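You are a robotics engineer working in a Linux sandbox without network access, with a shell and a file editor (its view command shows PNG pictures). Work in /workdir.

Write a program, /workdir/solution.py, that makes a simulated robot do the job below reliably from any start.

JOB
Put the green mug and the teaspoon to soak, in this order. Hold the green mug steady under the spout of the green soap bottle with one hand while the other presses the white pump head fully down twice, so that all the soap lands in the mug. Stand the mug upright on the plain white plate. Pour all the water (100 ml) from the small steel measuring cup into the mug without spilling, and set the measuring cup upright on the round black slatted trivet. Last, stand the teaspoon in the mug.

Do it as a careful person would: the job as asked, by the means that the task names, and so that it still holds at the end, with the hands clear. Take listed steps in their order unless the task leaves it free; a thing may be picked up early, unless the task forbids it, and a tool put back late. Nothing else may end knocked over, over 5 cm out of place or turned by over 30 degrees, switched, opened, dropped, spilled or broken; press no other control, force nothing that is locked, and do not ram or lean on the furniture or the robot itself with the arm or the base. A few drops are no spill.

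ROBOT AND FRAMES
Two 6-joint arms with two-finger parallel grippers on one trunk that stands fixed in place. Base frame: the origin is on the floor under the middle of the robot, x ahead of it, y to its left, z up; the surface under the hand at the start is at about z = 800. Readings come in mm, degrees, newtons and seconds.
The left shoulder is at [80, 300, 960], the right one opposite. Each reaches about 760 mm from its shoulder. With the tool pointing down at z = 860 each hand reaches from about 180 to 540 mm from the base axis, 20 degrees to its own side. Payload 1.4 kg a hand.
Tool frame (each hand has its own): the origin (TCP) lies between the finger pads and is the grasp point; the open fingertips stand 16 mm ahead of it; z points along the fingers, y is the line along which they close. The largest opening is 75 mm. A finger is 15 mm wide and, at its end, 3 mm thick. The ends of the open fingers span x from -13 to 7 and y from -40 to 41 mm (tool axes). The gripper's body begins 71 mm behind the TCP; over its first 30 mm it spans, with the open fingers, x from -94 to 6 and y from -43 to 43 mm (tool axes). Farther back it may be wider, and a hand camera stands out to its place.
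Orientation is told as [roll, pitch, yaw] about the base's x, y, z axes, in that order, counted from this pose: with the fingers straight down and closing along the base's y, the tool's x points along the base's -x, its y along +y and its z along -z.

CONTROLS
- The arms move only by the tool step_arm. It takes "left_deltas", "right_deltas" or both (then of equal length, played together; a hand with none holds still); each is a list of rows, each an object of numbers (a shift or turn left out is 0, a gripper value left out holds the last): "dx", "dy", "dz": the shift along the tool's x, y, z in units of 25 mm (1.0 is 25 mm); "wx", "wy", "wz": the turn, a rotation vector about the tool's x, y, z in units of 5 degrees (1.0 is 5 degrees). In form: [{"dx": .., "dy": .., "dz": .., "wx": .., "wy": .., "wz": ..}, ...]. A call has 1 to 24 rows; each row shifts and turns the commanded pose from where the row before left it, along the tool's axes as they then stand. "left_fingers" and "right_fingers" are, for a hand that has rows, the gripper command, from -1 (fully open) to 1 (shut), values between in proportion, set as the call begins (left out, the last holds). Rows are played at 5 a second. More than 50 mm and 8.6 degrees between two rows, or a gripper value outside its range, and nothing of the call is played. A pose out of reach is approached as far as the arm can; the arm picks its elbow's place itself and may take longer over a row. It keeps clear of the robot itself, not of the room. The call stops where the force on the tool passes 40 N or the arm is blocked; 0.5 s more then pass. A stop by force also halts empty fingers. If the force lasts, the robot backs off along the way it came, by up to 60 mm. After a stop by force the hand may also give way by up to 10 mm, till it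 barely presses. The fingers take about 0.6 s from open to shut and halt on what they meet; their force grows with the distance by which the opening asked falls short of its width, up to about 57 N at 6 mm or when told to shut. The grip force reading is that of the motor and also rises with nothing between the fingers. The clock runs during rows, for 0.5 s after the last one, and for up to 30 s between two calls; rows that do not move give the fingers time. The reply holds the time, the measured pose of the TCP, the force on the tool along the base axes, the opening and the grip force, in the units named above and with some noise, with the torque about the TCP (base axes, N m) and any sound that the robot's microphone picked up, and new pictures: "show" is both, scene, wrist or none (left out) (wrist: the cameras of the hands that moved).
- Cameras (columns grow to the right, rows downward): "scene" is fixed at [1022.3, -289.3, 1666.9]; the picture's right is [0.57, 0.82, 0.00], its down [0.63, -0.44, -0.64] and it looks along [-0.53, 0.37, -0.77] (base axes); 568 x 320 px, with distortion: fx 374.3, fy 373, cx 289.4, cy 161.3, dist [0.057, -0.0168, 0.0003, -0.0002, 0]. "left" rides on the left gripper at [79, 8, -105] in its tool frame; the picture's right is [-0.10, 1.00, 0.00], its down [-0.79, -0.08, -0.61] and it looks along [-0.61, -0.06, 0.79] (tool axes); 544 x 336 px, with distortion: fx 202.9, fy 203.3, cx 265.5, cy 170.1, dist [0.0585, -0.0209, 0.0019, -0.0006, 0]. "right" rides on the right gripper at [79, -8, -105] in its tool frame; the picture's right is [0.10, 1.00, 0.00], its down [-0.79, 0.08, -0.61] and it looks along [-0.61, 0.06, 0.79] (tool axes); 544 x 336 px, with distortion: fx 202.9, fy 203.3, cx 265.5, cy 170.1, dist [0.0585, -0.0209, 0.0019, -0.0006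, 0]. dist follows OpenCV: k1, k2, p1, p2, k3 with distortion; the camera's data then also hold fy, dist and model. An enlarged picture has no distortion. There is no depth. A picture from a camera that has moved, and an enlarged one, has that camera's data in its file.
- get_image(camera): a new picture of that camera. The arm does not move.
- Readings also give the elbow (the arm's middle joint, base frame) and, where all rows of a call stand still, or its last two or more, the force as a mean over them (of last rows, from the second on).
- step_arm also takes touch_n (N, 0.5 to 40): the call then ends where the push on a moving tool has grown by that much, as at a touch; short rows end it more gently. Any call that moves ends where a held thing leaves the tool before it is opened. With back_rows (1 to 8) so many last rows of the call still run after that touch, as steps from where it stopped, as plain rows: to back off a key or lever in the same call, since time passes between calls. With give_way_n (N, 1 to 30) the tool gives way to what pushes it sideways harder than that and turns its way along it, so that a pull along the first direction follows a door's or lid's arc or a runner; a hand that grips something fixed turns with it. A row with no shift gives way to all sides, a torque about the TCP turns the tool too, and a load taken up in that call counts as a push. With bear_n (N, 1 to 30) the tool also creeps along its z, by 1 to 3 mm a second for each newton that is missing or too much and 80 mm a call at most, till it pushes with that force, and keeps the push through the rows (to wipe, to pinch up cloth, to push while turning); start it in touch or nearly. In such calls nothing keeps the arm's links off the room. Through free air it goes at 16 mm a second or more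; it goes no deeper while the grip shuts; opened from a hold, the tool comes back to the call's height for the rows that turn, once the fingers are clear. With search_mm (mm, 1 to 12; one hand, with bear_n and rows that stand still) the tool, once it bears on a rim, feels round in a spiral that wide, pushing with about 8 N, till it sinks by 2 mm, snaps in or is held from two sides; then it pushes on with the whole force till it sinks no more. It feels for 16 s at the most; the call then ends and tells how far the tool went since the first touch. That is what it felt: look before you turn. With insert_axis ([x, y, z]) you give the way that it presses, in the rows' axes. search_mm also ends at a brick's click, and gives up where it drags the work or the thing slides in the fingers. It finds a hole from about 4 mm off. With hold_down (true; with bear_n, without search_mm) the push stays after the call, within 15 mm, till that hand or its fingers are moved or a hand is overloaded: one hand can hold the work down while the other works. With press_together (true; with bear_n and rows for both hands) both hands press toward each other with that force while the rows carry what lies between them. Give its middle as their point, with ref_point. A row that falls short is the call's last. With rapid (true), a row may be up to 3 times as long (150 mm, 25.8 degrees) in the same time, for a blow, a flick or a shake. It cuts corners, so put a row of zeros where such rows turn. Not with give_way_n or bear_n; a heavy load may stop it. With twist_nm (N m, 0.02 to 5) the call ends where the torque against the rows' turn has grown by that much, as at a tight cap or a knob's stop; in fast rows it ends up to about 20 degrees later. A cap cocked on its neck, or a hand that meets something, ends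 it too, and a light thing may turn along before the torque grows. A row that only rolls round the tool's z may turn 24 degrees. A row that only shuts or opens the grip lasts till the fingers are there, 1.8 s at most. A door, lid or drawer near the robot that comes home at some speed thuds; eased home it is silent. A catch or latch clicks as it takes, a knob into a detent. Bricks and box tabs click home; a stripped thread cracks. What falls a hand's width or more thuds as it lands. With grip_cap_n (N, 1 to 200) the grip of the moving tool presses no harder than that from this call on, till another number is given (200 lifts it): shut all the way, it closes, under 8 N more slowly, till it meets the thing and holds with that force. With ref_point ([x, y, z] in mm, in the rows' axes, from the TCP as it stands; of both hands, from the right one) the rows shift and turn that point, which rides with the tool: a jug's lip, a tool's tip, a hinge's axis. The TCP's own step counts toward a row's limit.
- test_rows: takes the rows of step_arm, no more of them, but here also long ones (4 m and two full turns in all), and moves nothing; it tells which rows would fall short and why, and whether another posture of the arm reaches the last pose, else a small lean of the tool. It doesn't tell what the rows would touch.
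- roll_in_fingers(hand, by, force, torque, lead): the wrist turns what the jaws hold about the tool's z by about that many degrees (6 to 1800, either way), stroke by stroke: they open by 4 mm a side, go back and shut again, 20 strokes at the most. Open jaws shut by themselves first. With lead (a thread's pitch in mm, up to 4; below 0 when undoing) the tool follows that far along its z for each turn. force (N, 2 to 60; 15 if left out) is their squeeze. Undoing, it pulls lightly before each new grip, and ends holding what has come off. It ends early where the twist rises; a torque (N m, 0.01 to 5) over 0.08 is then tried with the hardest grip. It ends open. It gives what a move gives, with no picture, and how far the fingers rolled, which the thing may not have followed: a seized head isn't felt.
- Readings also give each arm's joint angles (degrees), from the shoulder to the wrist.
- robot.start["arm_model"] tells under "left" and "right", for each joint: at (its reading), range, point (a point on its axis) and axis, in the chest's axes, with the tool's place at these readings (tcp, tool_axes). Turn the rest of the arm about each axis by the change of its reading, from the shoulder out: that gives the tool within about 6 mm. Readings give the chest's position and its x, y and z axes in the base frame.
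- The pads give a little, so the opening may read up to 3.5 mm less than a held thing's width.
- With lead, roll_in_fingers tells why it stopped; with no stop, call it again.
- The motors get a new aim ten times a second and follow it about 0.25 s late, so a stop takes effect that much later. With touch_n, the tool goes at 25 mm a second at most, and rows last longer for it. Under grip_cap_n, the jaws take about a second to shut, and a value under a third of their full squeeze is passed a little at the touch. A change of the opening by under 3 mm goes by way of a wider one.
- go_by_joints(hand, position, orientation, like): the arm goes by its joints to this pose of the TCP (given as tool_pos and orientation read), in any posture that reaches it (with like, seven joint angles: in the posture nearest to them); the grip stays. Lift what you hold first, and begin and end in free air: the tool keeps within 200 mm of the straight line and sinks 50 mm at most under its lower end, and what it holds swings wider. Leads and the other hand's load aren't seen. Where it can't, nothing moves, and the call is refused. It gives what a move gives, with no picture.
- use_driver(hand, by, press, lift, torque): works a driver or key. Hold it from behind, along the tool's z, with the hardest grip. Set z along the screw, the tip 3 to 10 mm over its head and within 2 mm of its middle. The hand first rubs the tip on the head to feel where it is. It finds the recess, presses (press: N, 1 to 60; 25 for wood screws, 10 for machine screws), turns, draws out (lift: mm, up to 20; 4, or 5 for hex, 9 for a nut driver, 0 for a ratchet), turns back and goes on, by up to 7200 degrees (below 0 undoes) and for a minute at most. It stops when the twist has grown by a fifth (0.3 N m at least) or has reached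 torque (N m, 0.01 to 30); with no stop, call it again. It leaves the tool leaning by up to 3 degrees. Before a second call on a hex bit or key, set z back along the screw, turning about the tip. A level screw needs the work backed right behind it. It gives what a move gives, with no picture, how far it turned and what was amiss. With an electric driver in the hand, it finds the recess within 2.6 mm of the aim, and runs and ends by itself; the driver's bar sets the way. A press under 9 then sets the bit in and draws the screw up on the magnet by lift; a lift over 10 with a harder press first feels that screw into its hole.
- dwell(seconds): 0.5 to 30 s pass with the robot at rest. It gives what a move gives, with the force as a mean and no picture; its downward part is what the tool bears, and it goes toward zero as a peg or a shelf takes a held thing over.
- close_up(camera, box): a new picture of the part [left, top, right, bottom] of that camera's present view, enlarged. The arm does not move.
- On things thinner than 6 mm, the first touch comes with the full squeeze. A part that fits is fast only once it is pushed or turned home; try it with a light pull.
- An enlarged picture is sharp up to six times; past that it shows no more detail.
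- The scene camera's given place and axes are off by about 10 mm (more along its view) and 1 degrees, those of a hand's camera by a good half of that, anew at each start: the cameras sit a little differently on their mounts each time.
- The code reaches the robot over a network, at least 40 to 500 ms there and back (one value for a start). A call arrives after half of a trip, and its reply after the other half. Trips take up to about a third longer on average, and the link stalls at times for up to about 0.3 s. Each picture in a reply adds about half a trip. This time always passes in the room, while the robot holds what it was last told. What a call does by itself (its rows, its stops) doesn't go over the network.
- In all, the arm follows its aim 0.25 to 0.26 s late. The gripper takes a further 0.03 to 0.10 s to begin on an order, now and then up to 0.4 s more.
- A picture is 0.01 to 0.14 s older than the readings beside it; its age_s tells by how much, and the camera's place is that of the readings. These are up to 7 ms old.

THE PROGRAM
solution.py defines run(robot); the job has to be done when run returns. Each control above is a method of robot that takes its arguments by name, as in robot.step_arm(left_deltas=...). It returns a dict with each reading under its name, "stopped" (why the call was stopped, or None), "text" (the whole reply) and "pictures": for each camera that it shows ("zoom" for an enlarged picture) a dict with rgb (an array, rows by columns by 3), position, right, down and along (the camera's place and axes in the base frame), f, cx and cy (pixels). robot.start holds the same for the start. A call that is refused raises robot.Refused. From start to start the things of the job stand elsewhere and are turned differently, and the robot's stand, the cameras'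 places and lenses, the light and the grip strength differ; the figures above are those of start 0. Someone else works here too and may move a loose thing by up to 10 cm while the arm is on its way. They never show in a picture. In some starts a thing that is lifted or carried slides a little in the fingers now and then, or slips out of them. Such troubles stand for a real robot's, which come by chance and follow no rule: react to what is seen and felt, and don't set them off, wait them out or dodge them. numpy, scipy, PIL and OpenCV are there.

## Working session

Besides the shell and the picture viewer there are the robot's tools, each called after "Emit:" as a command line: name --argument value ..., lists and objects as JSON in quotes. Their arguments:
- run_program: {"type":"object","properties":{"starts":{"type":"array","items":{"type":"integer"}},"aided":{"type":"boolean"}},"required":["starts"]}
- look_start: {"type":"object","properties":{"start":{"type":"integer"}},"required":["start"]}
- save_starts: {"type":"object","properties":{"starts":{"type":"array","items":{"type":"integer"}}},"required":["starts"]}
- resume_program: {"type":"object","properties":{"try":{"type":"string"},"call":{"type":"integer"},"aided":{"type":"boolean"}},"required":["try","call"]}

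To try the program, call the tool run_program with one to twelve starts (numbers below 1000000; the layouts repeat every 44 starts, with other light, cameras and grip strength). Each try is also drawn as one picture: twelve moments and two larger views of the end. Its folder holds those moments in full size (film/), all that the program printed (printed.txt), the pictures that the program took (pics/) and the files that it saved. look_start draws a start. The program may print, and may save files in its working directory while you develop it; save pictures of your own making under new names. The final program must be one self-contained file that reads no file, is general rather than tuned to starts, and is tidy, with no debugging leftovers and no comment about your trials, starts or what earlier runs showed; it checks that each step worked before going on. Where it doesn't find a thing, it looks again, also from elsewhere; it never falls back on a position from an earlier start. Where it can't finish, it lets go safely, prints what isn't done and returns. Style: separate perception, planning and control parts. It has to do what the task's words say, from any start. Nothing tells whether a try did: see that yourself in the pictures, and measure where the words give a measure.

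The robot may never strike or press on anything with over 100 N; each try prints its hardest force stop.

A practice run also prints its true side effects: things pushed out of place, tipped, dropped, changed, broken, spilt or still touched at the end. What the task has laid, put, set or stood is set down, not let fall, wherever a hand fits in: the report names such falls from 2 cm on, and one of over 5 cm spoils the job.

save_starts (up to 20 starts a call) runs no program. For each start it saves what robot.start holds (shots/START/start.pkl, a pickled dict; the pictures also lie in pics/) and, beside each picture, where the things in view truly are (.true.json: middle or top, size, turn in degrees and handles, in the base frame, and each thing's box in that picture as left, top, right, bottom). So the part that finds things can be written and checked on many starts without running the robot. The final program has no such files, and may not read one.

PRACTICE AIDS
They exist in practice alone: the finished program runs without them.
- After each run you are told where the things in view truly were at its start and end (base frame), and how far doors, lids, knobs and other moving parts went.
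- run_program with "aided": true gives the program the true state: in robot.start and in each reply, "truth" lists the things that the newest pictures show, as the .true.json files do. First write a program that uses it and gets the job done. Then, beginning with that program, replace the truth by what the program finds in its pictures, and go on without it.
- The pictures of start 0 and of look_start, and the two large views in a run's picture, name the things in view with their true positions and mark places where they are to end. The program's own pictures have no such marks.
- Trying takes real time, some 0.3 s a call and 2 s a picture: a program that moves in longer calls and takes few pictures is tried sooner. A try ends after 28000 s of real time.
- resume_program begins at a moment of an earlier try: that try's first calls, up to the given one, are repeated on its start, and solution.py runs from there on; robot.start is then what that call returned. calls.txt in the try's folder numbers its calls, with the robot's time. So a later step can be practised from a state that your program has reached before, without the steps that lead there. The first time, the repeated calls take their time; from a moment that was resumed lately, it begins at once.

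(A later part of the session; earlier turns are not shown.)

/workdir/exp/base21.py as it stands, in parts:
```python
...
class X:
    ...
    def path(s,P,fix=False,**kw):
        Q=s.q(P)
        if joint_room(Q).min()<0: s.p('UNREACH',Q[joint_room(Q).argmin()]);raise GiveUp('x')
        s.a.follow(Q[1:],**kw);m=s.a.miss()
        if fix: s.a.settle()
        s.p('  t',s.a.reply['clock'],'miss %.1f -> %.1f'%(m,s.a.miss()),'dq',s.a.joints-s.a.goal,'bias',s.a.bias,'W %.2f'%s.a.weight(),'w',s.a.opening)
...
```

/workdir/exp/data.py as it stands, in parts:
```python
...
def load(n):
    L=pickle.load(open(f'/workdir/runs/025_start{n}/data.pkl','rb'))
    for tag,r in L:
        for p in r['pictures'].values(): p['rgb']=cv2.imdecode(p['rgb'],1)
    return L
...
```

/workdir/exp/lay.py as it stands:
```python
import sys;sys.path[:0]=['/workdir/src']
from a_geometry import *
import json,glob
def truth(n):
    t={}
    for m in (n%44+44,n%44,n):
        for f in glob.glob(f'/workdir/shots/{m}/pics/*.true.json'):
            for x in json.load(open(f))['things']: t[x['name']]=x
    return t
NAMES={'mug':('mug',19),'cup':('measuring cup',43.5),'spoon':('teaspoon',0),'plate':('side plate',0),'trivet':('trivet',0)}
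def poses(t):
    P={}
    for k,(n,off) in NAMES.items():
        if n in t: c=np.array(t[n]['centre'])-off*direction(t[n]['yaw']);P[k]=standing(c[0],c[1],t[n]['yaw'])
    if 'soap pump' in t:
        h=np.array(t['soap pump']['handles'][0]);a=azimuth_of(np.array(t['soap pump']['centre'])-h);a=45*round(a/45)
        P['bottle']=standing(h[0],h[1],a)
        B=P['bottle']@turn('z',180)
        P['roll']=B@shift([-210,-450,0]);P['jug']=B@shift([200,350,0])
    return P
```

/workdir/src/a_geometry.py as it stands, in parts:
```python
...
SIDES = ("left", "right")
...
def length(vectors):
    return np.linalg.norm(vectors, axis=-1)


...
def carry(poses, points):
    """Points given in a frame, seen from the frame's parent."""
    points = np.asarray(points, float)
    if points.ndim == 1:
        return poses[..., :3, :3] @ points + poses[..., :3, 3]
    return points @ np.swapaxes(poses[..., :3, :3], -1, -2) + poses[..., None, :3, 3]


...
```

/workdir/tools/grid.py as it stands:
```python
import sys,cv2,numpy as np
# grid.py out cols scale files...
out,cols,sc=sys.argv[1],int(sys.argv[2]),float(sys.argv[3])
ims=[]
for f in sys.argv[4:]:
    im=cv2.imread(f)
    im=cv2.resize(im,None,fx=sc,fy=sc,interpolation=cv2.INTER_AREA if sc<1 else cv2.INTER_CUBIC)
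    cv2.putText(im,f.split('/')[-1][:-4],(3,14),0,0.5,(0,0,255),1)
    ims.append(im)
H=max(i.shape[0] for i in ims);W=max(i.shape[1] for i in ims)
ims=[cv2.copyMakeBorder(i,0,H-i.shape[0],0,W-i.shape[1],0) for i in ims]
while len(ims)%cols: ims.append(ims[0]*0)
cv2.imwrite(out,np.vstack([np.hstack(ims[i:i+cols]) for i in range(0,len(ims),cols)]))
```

View /workdir/view/a.png

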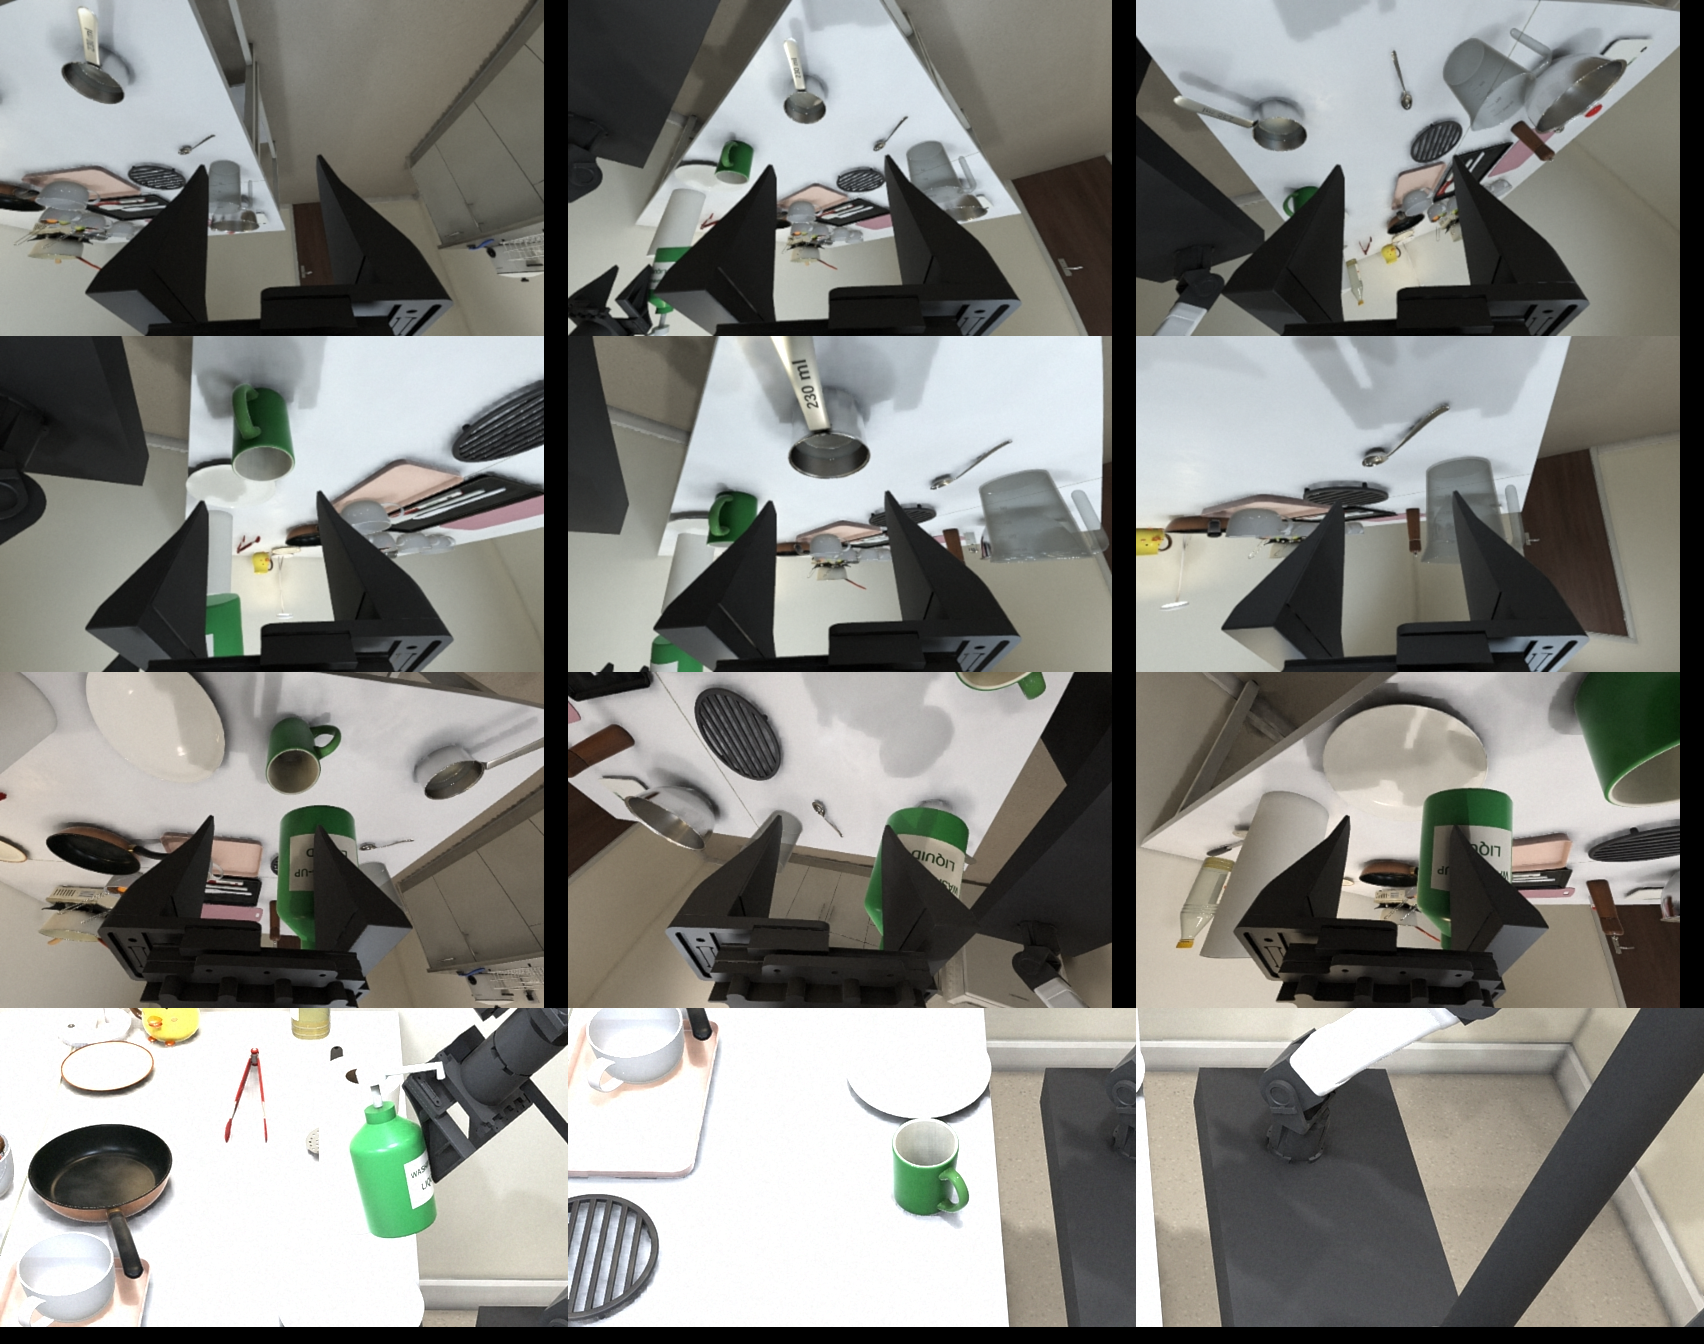

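```bash
cd /workdir
python - <<'E'
import sys;sys.path[:0]=['exp']
from lay import *
import pickle
for n in range(44):
    st=pickle.load(open(f'shots/{n}/start.pkl','rb'));P=poses(truth(n));o=[]
    for s in SIDES:
        p=np.array(st[s+'_tool_pos']);
        for k,pt,r in (('mug',[0,0,0],39),('bottle',[0,0,0],40),('bottle',[70,0,0],5),('roll',[0,0,0],56)):
            c=carry(P[k],np.array(pt,float))-p
            d=length(np.maximum(0,[abs(c[0]-44)-50,abs(c[1])-43]))-r
            if d<25: o.append('%s %s%s d=%d at(%d,%d) z%d'%(s[0],k,'S' if r==5 else '',d,c[0],c[1],p[2]))
    if o: print(n,o)
E
cd runs; python ../tools/grid.py ../view/a.png 3 1 024_start21/b2_z.png 024_start21/d2_z.png 024_start21/c2_z.png 016_start21/w45_2_w.png 016_start21/h35_2_w.png 018_start21/p50_z.png
```

```text
1 ['r bottle d=-2 at(130,52) z875', 'r bottleS d=4 at(60,52) z875']
5 ['r mug d=-2 at(77,79) z885', 'r bottleS d=12 at(111,0) z885']
9 ['r mug d=17 at(-16,98) z885']
11 ['r bottle d=2 at(135,52) z871', 'r bottleS d=4 at(65,52) z871']
13 ['r bottle d=17 at(82,100) z884']
14 ['r bottle d=17 at(81,100) z884']
16 ['r bottle d=0 at(133,52) z871', 'r bottleS d=4 at(63,52) z871']
20 ['r mug d=6 at(-51,49) z875', 'r bottle d=-1 at(131,50) z875', 'r bottleS d=2 at(61,50) z875']
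23 ['l mug d=19 at(-20,-99) z889']
30 ['r bottle d=1 at(134,52) z871', 'r bottleS d=4 at(64,52) z871']
39 ['r bottle d=17 at(82,100) z884']
41 ['r bottle d=-1 at(131,52) z876', 'r bottleS d=4 at(61,52) z876']
```

View /workdir/view/a.png

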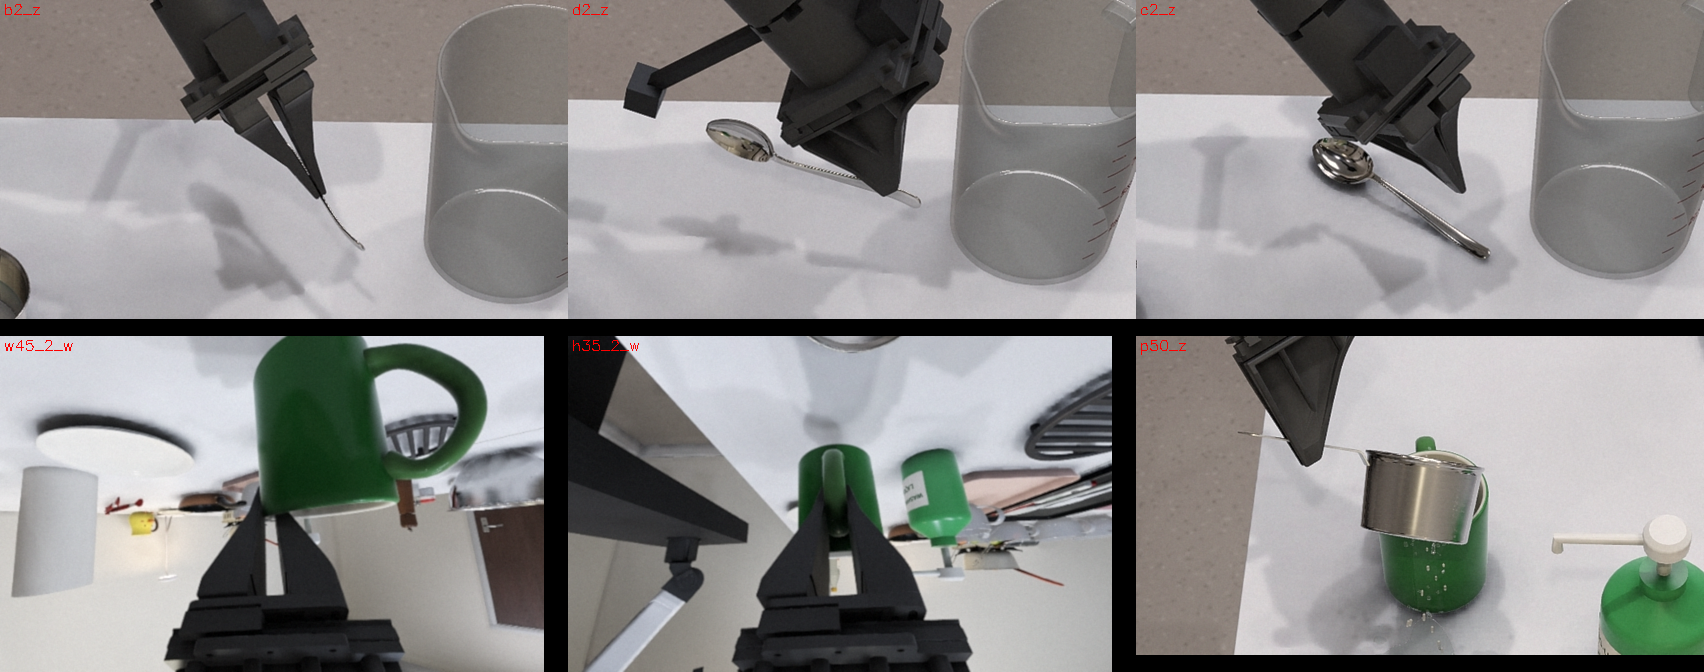

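```bash
cd /workdir && ls -la . src exp tools
```

```text
.:
total 48
drwxr-xr-x 10 agent agent 4096 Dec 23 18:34 .
drwxr-xr-x 22 root  root  4096 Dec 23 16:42 ..
drwxr-xr-x  3 agent agent 4096 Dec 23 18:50 exp
drwxr-xr-x  2 agent agent 4096 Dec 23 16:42 pics
drwxr-xr-x 36 agent agent 4096 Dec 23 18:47 runs
drwxr-xr-x 62 agent agent 4096 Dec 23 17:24 shots
-rw-r--r--  1 agent agent   66 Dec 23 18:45 solution.py
drwxr-xr-x  3 agent agent 4096 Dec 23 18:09 src
drwxr-xr-x  3 agent agent 4096 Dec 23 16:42 start0
drwxr-xr-x  2 agent agent 4096 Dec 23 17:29 tools
drwxr-xr-x  2 agent agent 4096 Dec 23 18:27 view

exp:
total 600
drwxr-xr-x  3 agent agent   4096 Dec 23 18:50 .
drwxr-xr-x 10 agent agent   4096 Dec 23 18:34 ..
drwxr-xr-x  2 agent agent   4096 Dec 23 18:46 __pycache__
-rw-r--r--  1 agent agent   2600 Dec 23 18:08 base21.py
-rw-r--r--  1 agent agent   1649 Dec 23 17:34 cam.py
-rw-r--r--  1 agent agent   2700 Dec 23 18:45 collect.py
-rw-r--r--  1 agent agent    744 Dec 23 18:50 data.py
-rw-r--r--  1 agent agent   5123 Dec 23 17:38 fitcam.py
-rw-r--r--  1 agent agent   2508 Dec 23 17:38 fitmodel.py
-rw-r--r--  1 agent agent   2697 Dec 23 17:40 fitmodel2.py
-rw-r--r--  1 agent agent   2562 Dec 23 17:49 kin.py
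-rw-r--r--  1 agent agent    881 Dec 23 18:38 lay.py
-rw-r--r--  1 agent agent   2097 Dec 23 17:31 mv.py
-rw-r--r--  1 agent agent    602 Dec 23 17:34 ov.py
-rw-r--r--  1 agent agent   1596 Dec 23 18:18 pour.py
-rw-r--r--  1 agent agent 546699 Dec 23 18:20 state.pkl

src:
total 28
drwxr-xr-x  3 agent agent 4096 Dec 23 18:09 .
drwxr-xr-x 10 agent agent 4096 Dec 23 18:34 ..
drwxr-xr-x  2 agent agent 4096 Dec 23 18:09 __pycache__
-rw-r--r--  1 agent agent 7263 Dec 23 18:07 a_geometry.py
-rw-r--r--  1 agent agent 4739 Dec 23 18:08 d_control.py

tools:
total 20
drwxr-xr-x  2 agent agent 4096 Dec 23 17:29 .
drwxr-xr-x 10 agent agent 4096 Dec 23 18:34 ..
-rw-r--r--  1 agent agent  619 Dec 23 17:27 grid.py
-rw-r--r--  1 agent agent 1638 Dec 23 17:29 kin0.py
-rw-r--r--  1 agent agent  522 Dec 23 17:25 mont.py
```

```bash
cd /workdir && cat src/a_geometry.py src/d_control.py
```

```text
"""Soak a mug and a teaspoon: soap, plate, water, trivet, spoon.

The file has five parts: geometry, perception, planning, control and the job itself.
Lengths are in mm, angles in degrees, forces in N. Poses are 4x4 matrices in the base frame.
"""
from dataclasses import dataclass, field

import cv2
import numpy as np
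from scipy.spatial.transform import Rotation

# ======================================================================================
# GEOMETRY: poses, the arms, the things of the job
# ======================================================================================

TABLE_Z = 800.0
SIDES = ("left", "right")
SIGN = {"left": 1.0, "right": -1.0}
UP = np.array([0.0, 0.0, 1.0])


class Trouble(Exception):
    """A step did not work out; it may be tried again."""


class GiveUp(Exception):
    """The job cannot be finished."""


def other_side(side):
    return "right" if side == "left" else "left"


def wrap(angle):
    return (np.asarray(angle) + 180.0) % 360.0 - 180.0


def length(vectors):
    return np.linalg.norm(vectors, axis=-1)


def direction(azimuth):
    """Horizontal unit vectors."""
    a = np.radians(azimuth)
    return np.stack([np.cos(a), np.sin(a), np.zeros_like(a)], -1)


def azimuth_of(vectors):
    return np.degrees(np.arctan2(vectors[..., 1], vectors[..., 0]))


def shift(offset):
    offset = np.asarray(offset, float)
    result = np.tile(np.eye(4), offset.shape[:-1] + (1, 1))
    result[..., :3, 3] = offset
    return result


def turn(axis, angle):
    """Turn about the x, y or z axis."""
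    angle = np.radians(np.asarray(angle, float))
    i, j = {"x": (1, 2), "y": (2, 0), "z": (0, 1)}[axis]
    result = np.tile(np.eye(4), angle.shape + (1, 1))
    result[..., i, i] = result[..., j, j] = np.cos(angle)
    result[..., j, i] = np.sin(angle)
    result[..., i, j] = -np.sin(angle)
    return result


def twist(six):
    """Pose from a shift and a rotation vector."""
    six = np.asarray(six, float)
    result = shift(six[..., :3])
    matrices = Rotation.from_rotvec(np.radians(six[..., 3:]).reshape(-1, 3)).as_matrix()
    result[..., :3, :3] = matrices.reshape(six.shape[:-1] + (3, 3))
    return result


def untwist(poses):
    """Shift and rotation vector of a pose."""
    vectors = Rotation.from_matrix(poses[..., :3, :3].reshape(-1, 3, 3)).as_rotvec()
    return np.concatenate([poses[..., :3, 3], np.degrees(vectors).reshape(poses.shape[:-2] + (3,))], -1)


def inverse(poses):
    result = np.zeros_like(poses)
    result[..., :3, :3] = np.swapaxes(poses[..., :3, :3], -1, -2)
    result[..., :3, 3] = -(result[..., :3, :3] @ poses[..., :3, 3:])[..., 0]
    result[..., 3, 3] = 1.0
    return result


def carry(poses, points):
    """Points given in a frame, seen from the frame's parent."""
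    points = np.asarray(points, float)
    if points.ndim == 1:
        return poses[..., :3, :3] @ points + poses[..., :3, 3]
    return points @ np.swapaxes(poses[..., :3, :3], -1, -2) + poses[..., None, :3, 3]


def standing(x, y, yaw=0.0, z=TABLE_Z):
    """Pose of a thing that stands upright."""
    x, y, yaw, z = np.broadcast_arrays(x, y, yaw, z)
    return shift(np.stack([x, y, z], -1)) @ turn("z", yaw)


def yaw_of(poses):
    return azimuth_of(poses[..., :3, 0])


def lean_of(poses):
    return np.degrees(np.arccos(np.clip(poses[..., 2, 2], -1.0, 1.0)))


def between(first, last, count):
    """Evenly spaced poses on the straight way from one pose to another."""
    return first @ twist(np.linspace(0.0, 1.0, count)[:, None] * untwist(inverse(first) @ last))


# ---- The arm. Joints: base yaw, shoulder, elbow, wrist pitch, wrist side, roll. ----

FINGERS_DOWN = np.diag([-1.0, 1.0, -1.0, 1.0])
UPPER_ARM = 264.0
FOREARM = np.array([245.0, 0.0, 60.0])
SHOULDER_OFFSET = 20.0
WRIST_LINK = 74.0
WRIST_TO_TCP = np.array([44.0, 0.0, 166.3])
JOINT_LOW = np.array([-130.0, -86.0, 16.0, -87.0, -87.0, -117.0])
JOINT_HIGH = np.array([130.0, 116.0, 173.0, 87.0, 87.0, 117.0])
STIFFNESS = np.array([80.0, 80.0, 80.0, 10.0, 10.0, 10.0])
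DEADBAND = np.array([0.2, 0.55, 0.48, 0.4, 0.4, 0.35])


def arm_root(side):
    return np.array([60.0, 300.0 * SIGN[side], 960.0])


def pointing(position, heading, tilt):
    """Tool pose whose fingers close level and tilt from straight down toward a heading."""
    return shift(position) @ turn("z", heading) @ turn("y", -np.asarray(tilt, float)) @ FINGERS_DOWN


def link_poses(joints, side):
    """Frames of the six joints, and the tool's."""
    q = np.moveaxis(np.asarray(joints, float), -1, 0)
    base = shift(arm_root(side)) @ turn("z", q[0])
    upper = base @ shift([SHOULDER_OFFSET, 0, 0]) @ turn("y", q[1])
    fore = upper @ shift([0, 0, UPPER_ARM]) @ turn("y", q[2] - 90.0)
    pitch = fore @ shift(FOREARM) @ turn("y", q[3] - 90.0)
    wrist = pitch @ shift([0, 0, -WRIST_LINK]) @ turn("x", q[4])
    roll = wrist @ turn("z", q[5])
    return base, upper, fore, pitch, wrist, roll, roll @ FINGERS_DOWN @ shift(WRIST_TO_TCP)


def forward(joints, side):
    return link_poses(joints, side)[-1]


def backward(poses, side):
    """Joint angles for tool poses; NaN where the wrist is out of reach."""
    wrist = carry(poses, -WRIST_TO_TCP) - arm_root(side)
    yaw = azimuth_of(wrist)
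    hand = turn("z", -yaw) @ poses @ FINGERS_DOWN
    pitch = np.arctan2(hand[..., 0, 2], hand[..., 2, 2])
    sideways = np.degrees(np.arcsin(np.clip(-hand[..., 1, 2], -1.0, 1.0)))
    roll = np.degrees(np.arctan2(hand[..., 1, 0], hand[..., 1, 1]))
    out = length(wrist[..., :2]) - SHOULDER_OFFSET + WRIST_LINK * np.sin(pitch)
    up = wrist[..., 2] + WRIST_LINK * np.cos(pitch)
    fore = length(FOREARM)
    cosine = (out ** 2 + up ** 2 - UPPER_ARM ** 2 - fore ** 2) / (2.0 * UPPER_ARM * fore)
    bend = np.arccos(np.where(np.abs(cosine) <= 1.0, cosine, np.nan))
    shoulder = np.degrees(np.arctan2(out, up) - np.arctan2(fore * np.sin(bend), UPPER_ARM + fore * np.cos(bend)))
    elbow = np.degrees(bend + np.arctan2(FOREARM[2], FOREARM[0]))
    return np.stack([yaw, shoulder, elbow, wrap(np.degrees(pitch) + 180.0 - shoulder - elbow), sideways, roll], -1)


def joint_room(joints):
    """Degrees left to the nearest joint limit; negative where there is no solution."""
    room = np.minimum(joints - JOINT_LOW, JOINT_HIGH - joints).min(-1)
    return np.where(np.isnan(room), -99.0, room)


def joint_sag(joints, side, point, weight):
    """How far the soft joints give under a weight that hangs at a point of the tool."""
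    *frames, tool = link_poses(joints, side)
    where = carry(tool, point)
    torques = [(np.cross(where - frame[..., :3, 3], -UP) * frame[..., :3, axis]).sum(-1)
               for frame, axis in zip(frames, (2, 1, 1, 1, 0, 2))]
    return np.degrees(np.stack(torques, -1) / 1000.0 / STIFFNESS) * np.asarray(weight)[..., None]


def read_joints(reply, side):
    rotation = Rotation.from_euler("xyz", reply[side + "_orientation"], degrees=True)
    tool = twist(np.r_[reply[side + "_tool_pos"], np.degrees(rotation.as_rotvec())]) @ FINGERS_DOWN
    joints = backward(tool, side)
    if np.isnan(joints).any() or joints[2] < 30.0:
        a, sign = reply[side + "_joint angles"], SIGN[side]
        joints = np.array([-sign * a[0], a[1], a[3], a[4], sign * (a[5] - 90.0), sign * a[6]])
    return joints
from a_geometry import *  # dev-only

# ======================================================================================
# CONTROL: moving the soft arms
# ======================================================================================

ROW_SHIFT, ROW_TURN, ROW_JOINT = 42.0, 7.0, 7.0
MAX_ROWS, EASE_ROWS = 24, 3
FULL_OPENING = 75.0


class Arm:
    """One arm. Paths are joint angles as the motors read them.

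    The command leads each joint by its friction and is raised by the sag under the load.
    """

    def __init__(self, robot, side):
        self.robot, self.side = robot, side
        self.load_point, self.load = np.zeros(3), 0.0
        self._read(robot.start)
        self._forget_command()

    def _read(self, reply):
        self.reply = reply
        self.joints = read_joints(reply, self.side)
        self.opening = reply[self.side + "_gripper_width"]

    def _forget_command(self):
        self.aim, self.goal = self.joints.copy(), self.joints.copy()
        self.lead, self.bias = np.zeros(6), np.zeros(6)

    def _sag(self, joints, load):
        return joint_sag(joints, self.side, self.load_point, load)

    def rows(self, aims):
        """Rows of step_arm that take the command through these joint angles."""
        poses = forward(np.vstack([self.aim, aims]), self.side)
        steps = untwist(inverse(poses[:-1]) @ poses[1:]) / np.repeat([25.0, 5.0], 3)
        return [dict(zip(("dx", "dy", "dz", "wx", "wy", "wz"), map(float, step))) for step in steps]

    def _play(self, aims, **options):
        reply = self.robot.step_arm(**{self.side + "_deltas": self.rows(aims)}, **options)
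        self._read(reply)
        self.aim = aims[-1]
        if reply["stopped"]:
            self._forget_command()
            raise Trouble(f"the {self.side} arm was stopped: {reply['stopped']}")

    def follow(self, path, speed=1.0, load=None):
        """Go along a path; with load, the weight that is borne changes to it on the way."""
        path = np.vstack([self.goal, path])
        loads = np.linspace(self.load, self.load if load is None else load, len(path))
        leads = [self.lead]
        for step in np.diff(path, axis=0):
            leads.append(np.clip(leads[-1] + 2.0 * step, -DEADBAND, DEADBAND))
        aims = np.vstack([self.aim, (path + self.bias + leads - self._sag(path, loads))[1:]])
        aims = np.clip(aims, JOINT_LOW - [0, 1, 1.5, 0.7, 0.7, 0.7], JOINT_HIGH + 0.7)
        poses = forward(aims, self.side)
        steps = untwist(inverse(poses[:-1]) @ poses[1:])
        cost = np.max([length(steps[:, :3]) / ROW_SHIFT, length(steps[:, 3:]) / ROW_TURN,
                       np.abs(np.diff(aims, axis=0)).max(1) / ROW_JOINT], axis=0) / speed
        progress = np.r_[0.0, np.cumsum(cost + 1e-6)]
        self.goal, self.lead, self.load = path[-1], leads[-1], loads[-1]
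        calls = int(np.ceil(progress[-1] / (MAX_ROWS - EASE_ROWS - 1)))
        for call in range(calls):
            share = progress[-1] / calls
            count = int(np.ceil(share)) + (EASE_ROWS if share > 0.4 else 1)
            pace = np.minimum(np.minimum(np.arange(count), np.arange(count)[::-1]) + 1.0, EASE_ROWS + 1)
            at = share * (call + np.cumsum(pace) / pace.sum())
            self._play(np.stack([np.interp(at, progress, column) for column in aims.T], -1))

    def miss(self):
        """How far the tool reads from where it should be."""
        return length(forward(self.joints, self.side)[:3, 3] - forward(self.goal, self.side)[:3, 3])

    def settle(self, within=2.0, tries=3):
        """Nudge the command until the joints read what they should."""
        for _ in range(tries):
            error = self.goal - self.joints
            if self.miss() < within and np.abs(error).max() < within / 2.0:
                return
            way = np.sign(error) * (np.abs(error) > 0.3 * DEADBAND)
            slack = np.where(way == 0, 0.0, way * DEADBAND - self.lead)
            self.bias += np.where(np.abs(slack) < 0.5 * DEADBAND, 0.9 * error * np.abs(way),
                                  way * np.maximum(np.abs(error) - np.abs(slack), 0.0))
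            self.lead = self.lead + slack
            self.follow(self.goal[None], 0.5)

    def fingers(self, opening, force=200.0):
        """Open to a width; at zero, shut with at most that force."""
        command = float(np.clip(1.0 - 2.0 * opening / FULL_OPENING, -1.0, 1.0))
        self._play(np.tile(self.aim, (6, 1)), grip_cap_n=force, **{self.side + "_fingers": command})

    def weight(self):
        """The load as the lag of the wrist's joints tells it."""
        unit = self._sag(self.joints, 1.0)
        lag = self.joints - self.aim + self.lead
        return float(unit @ lag / (unit @ unit))
```

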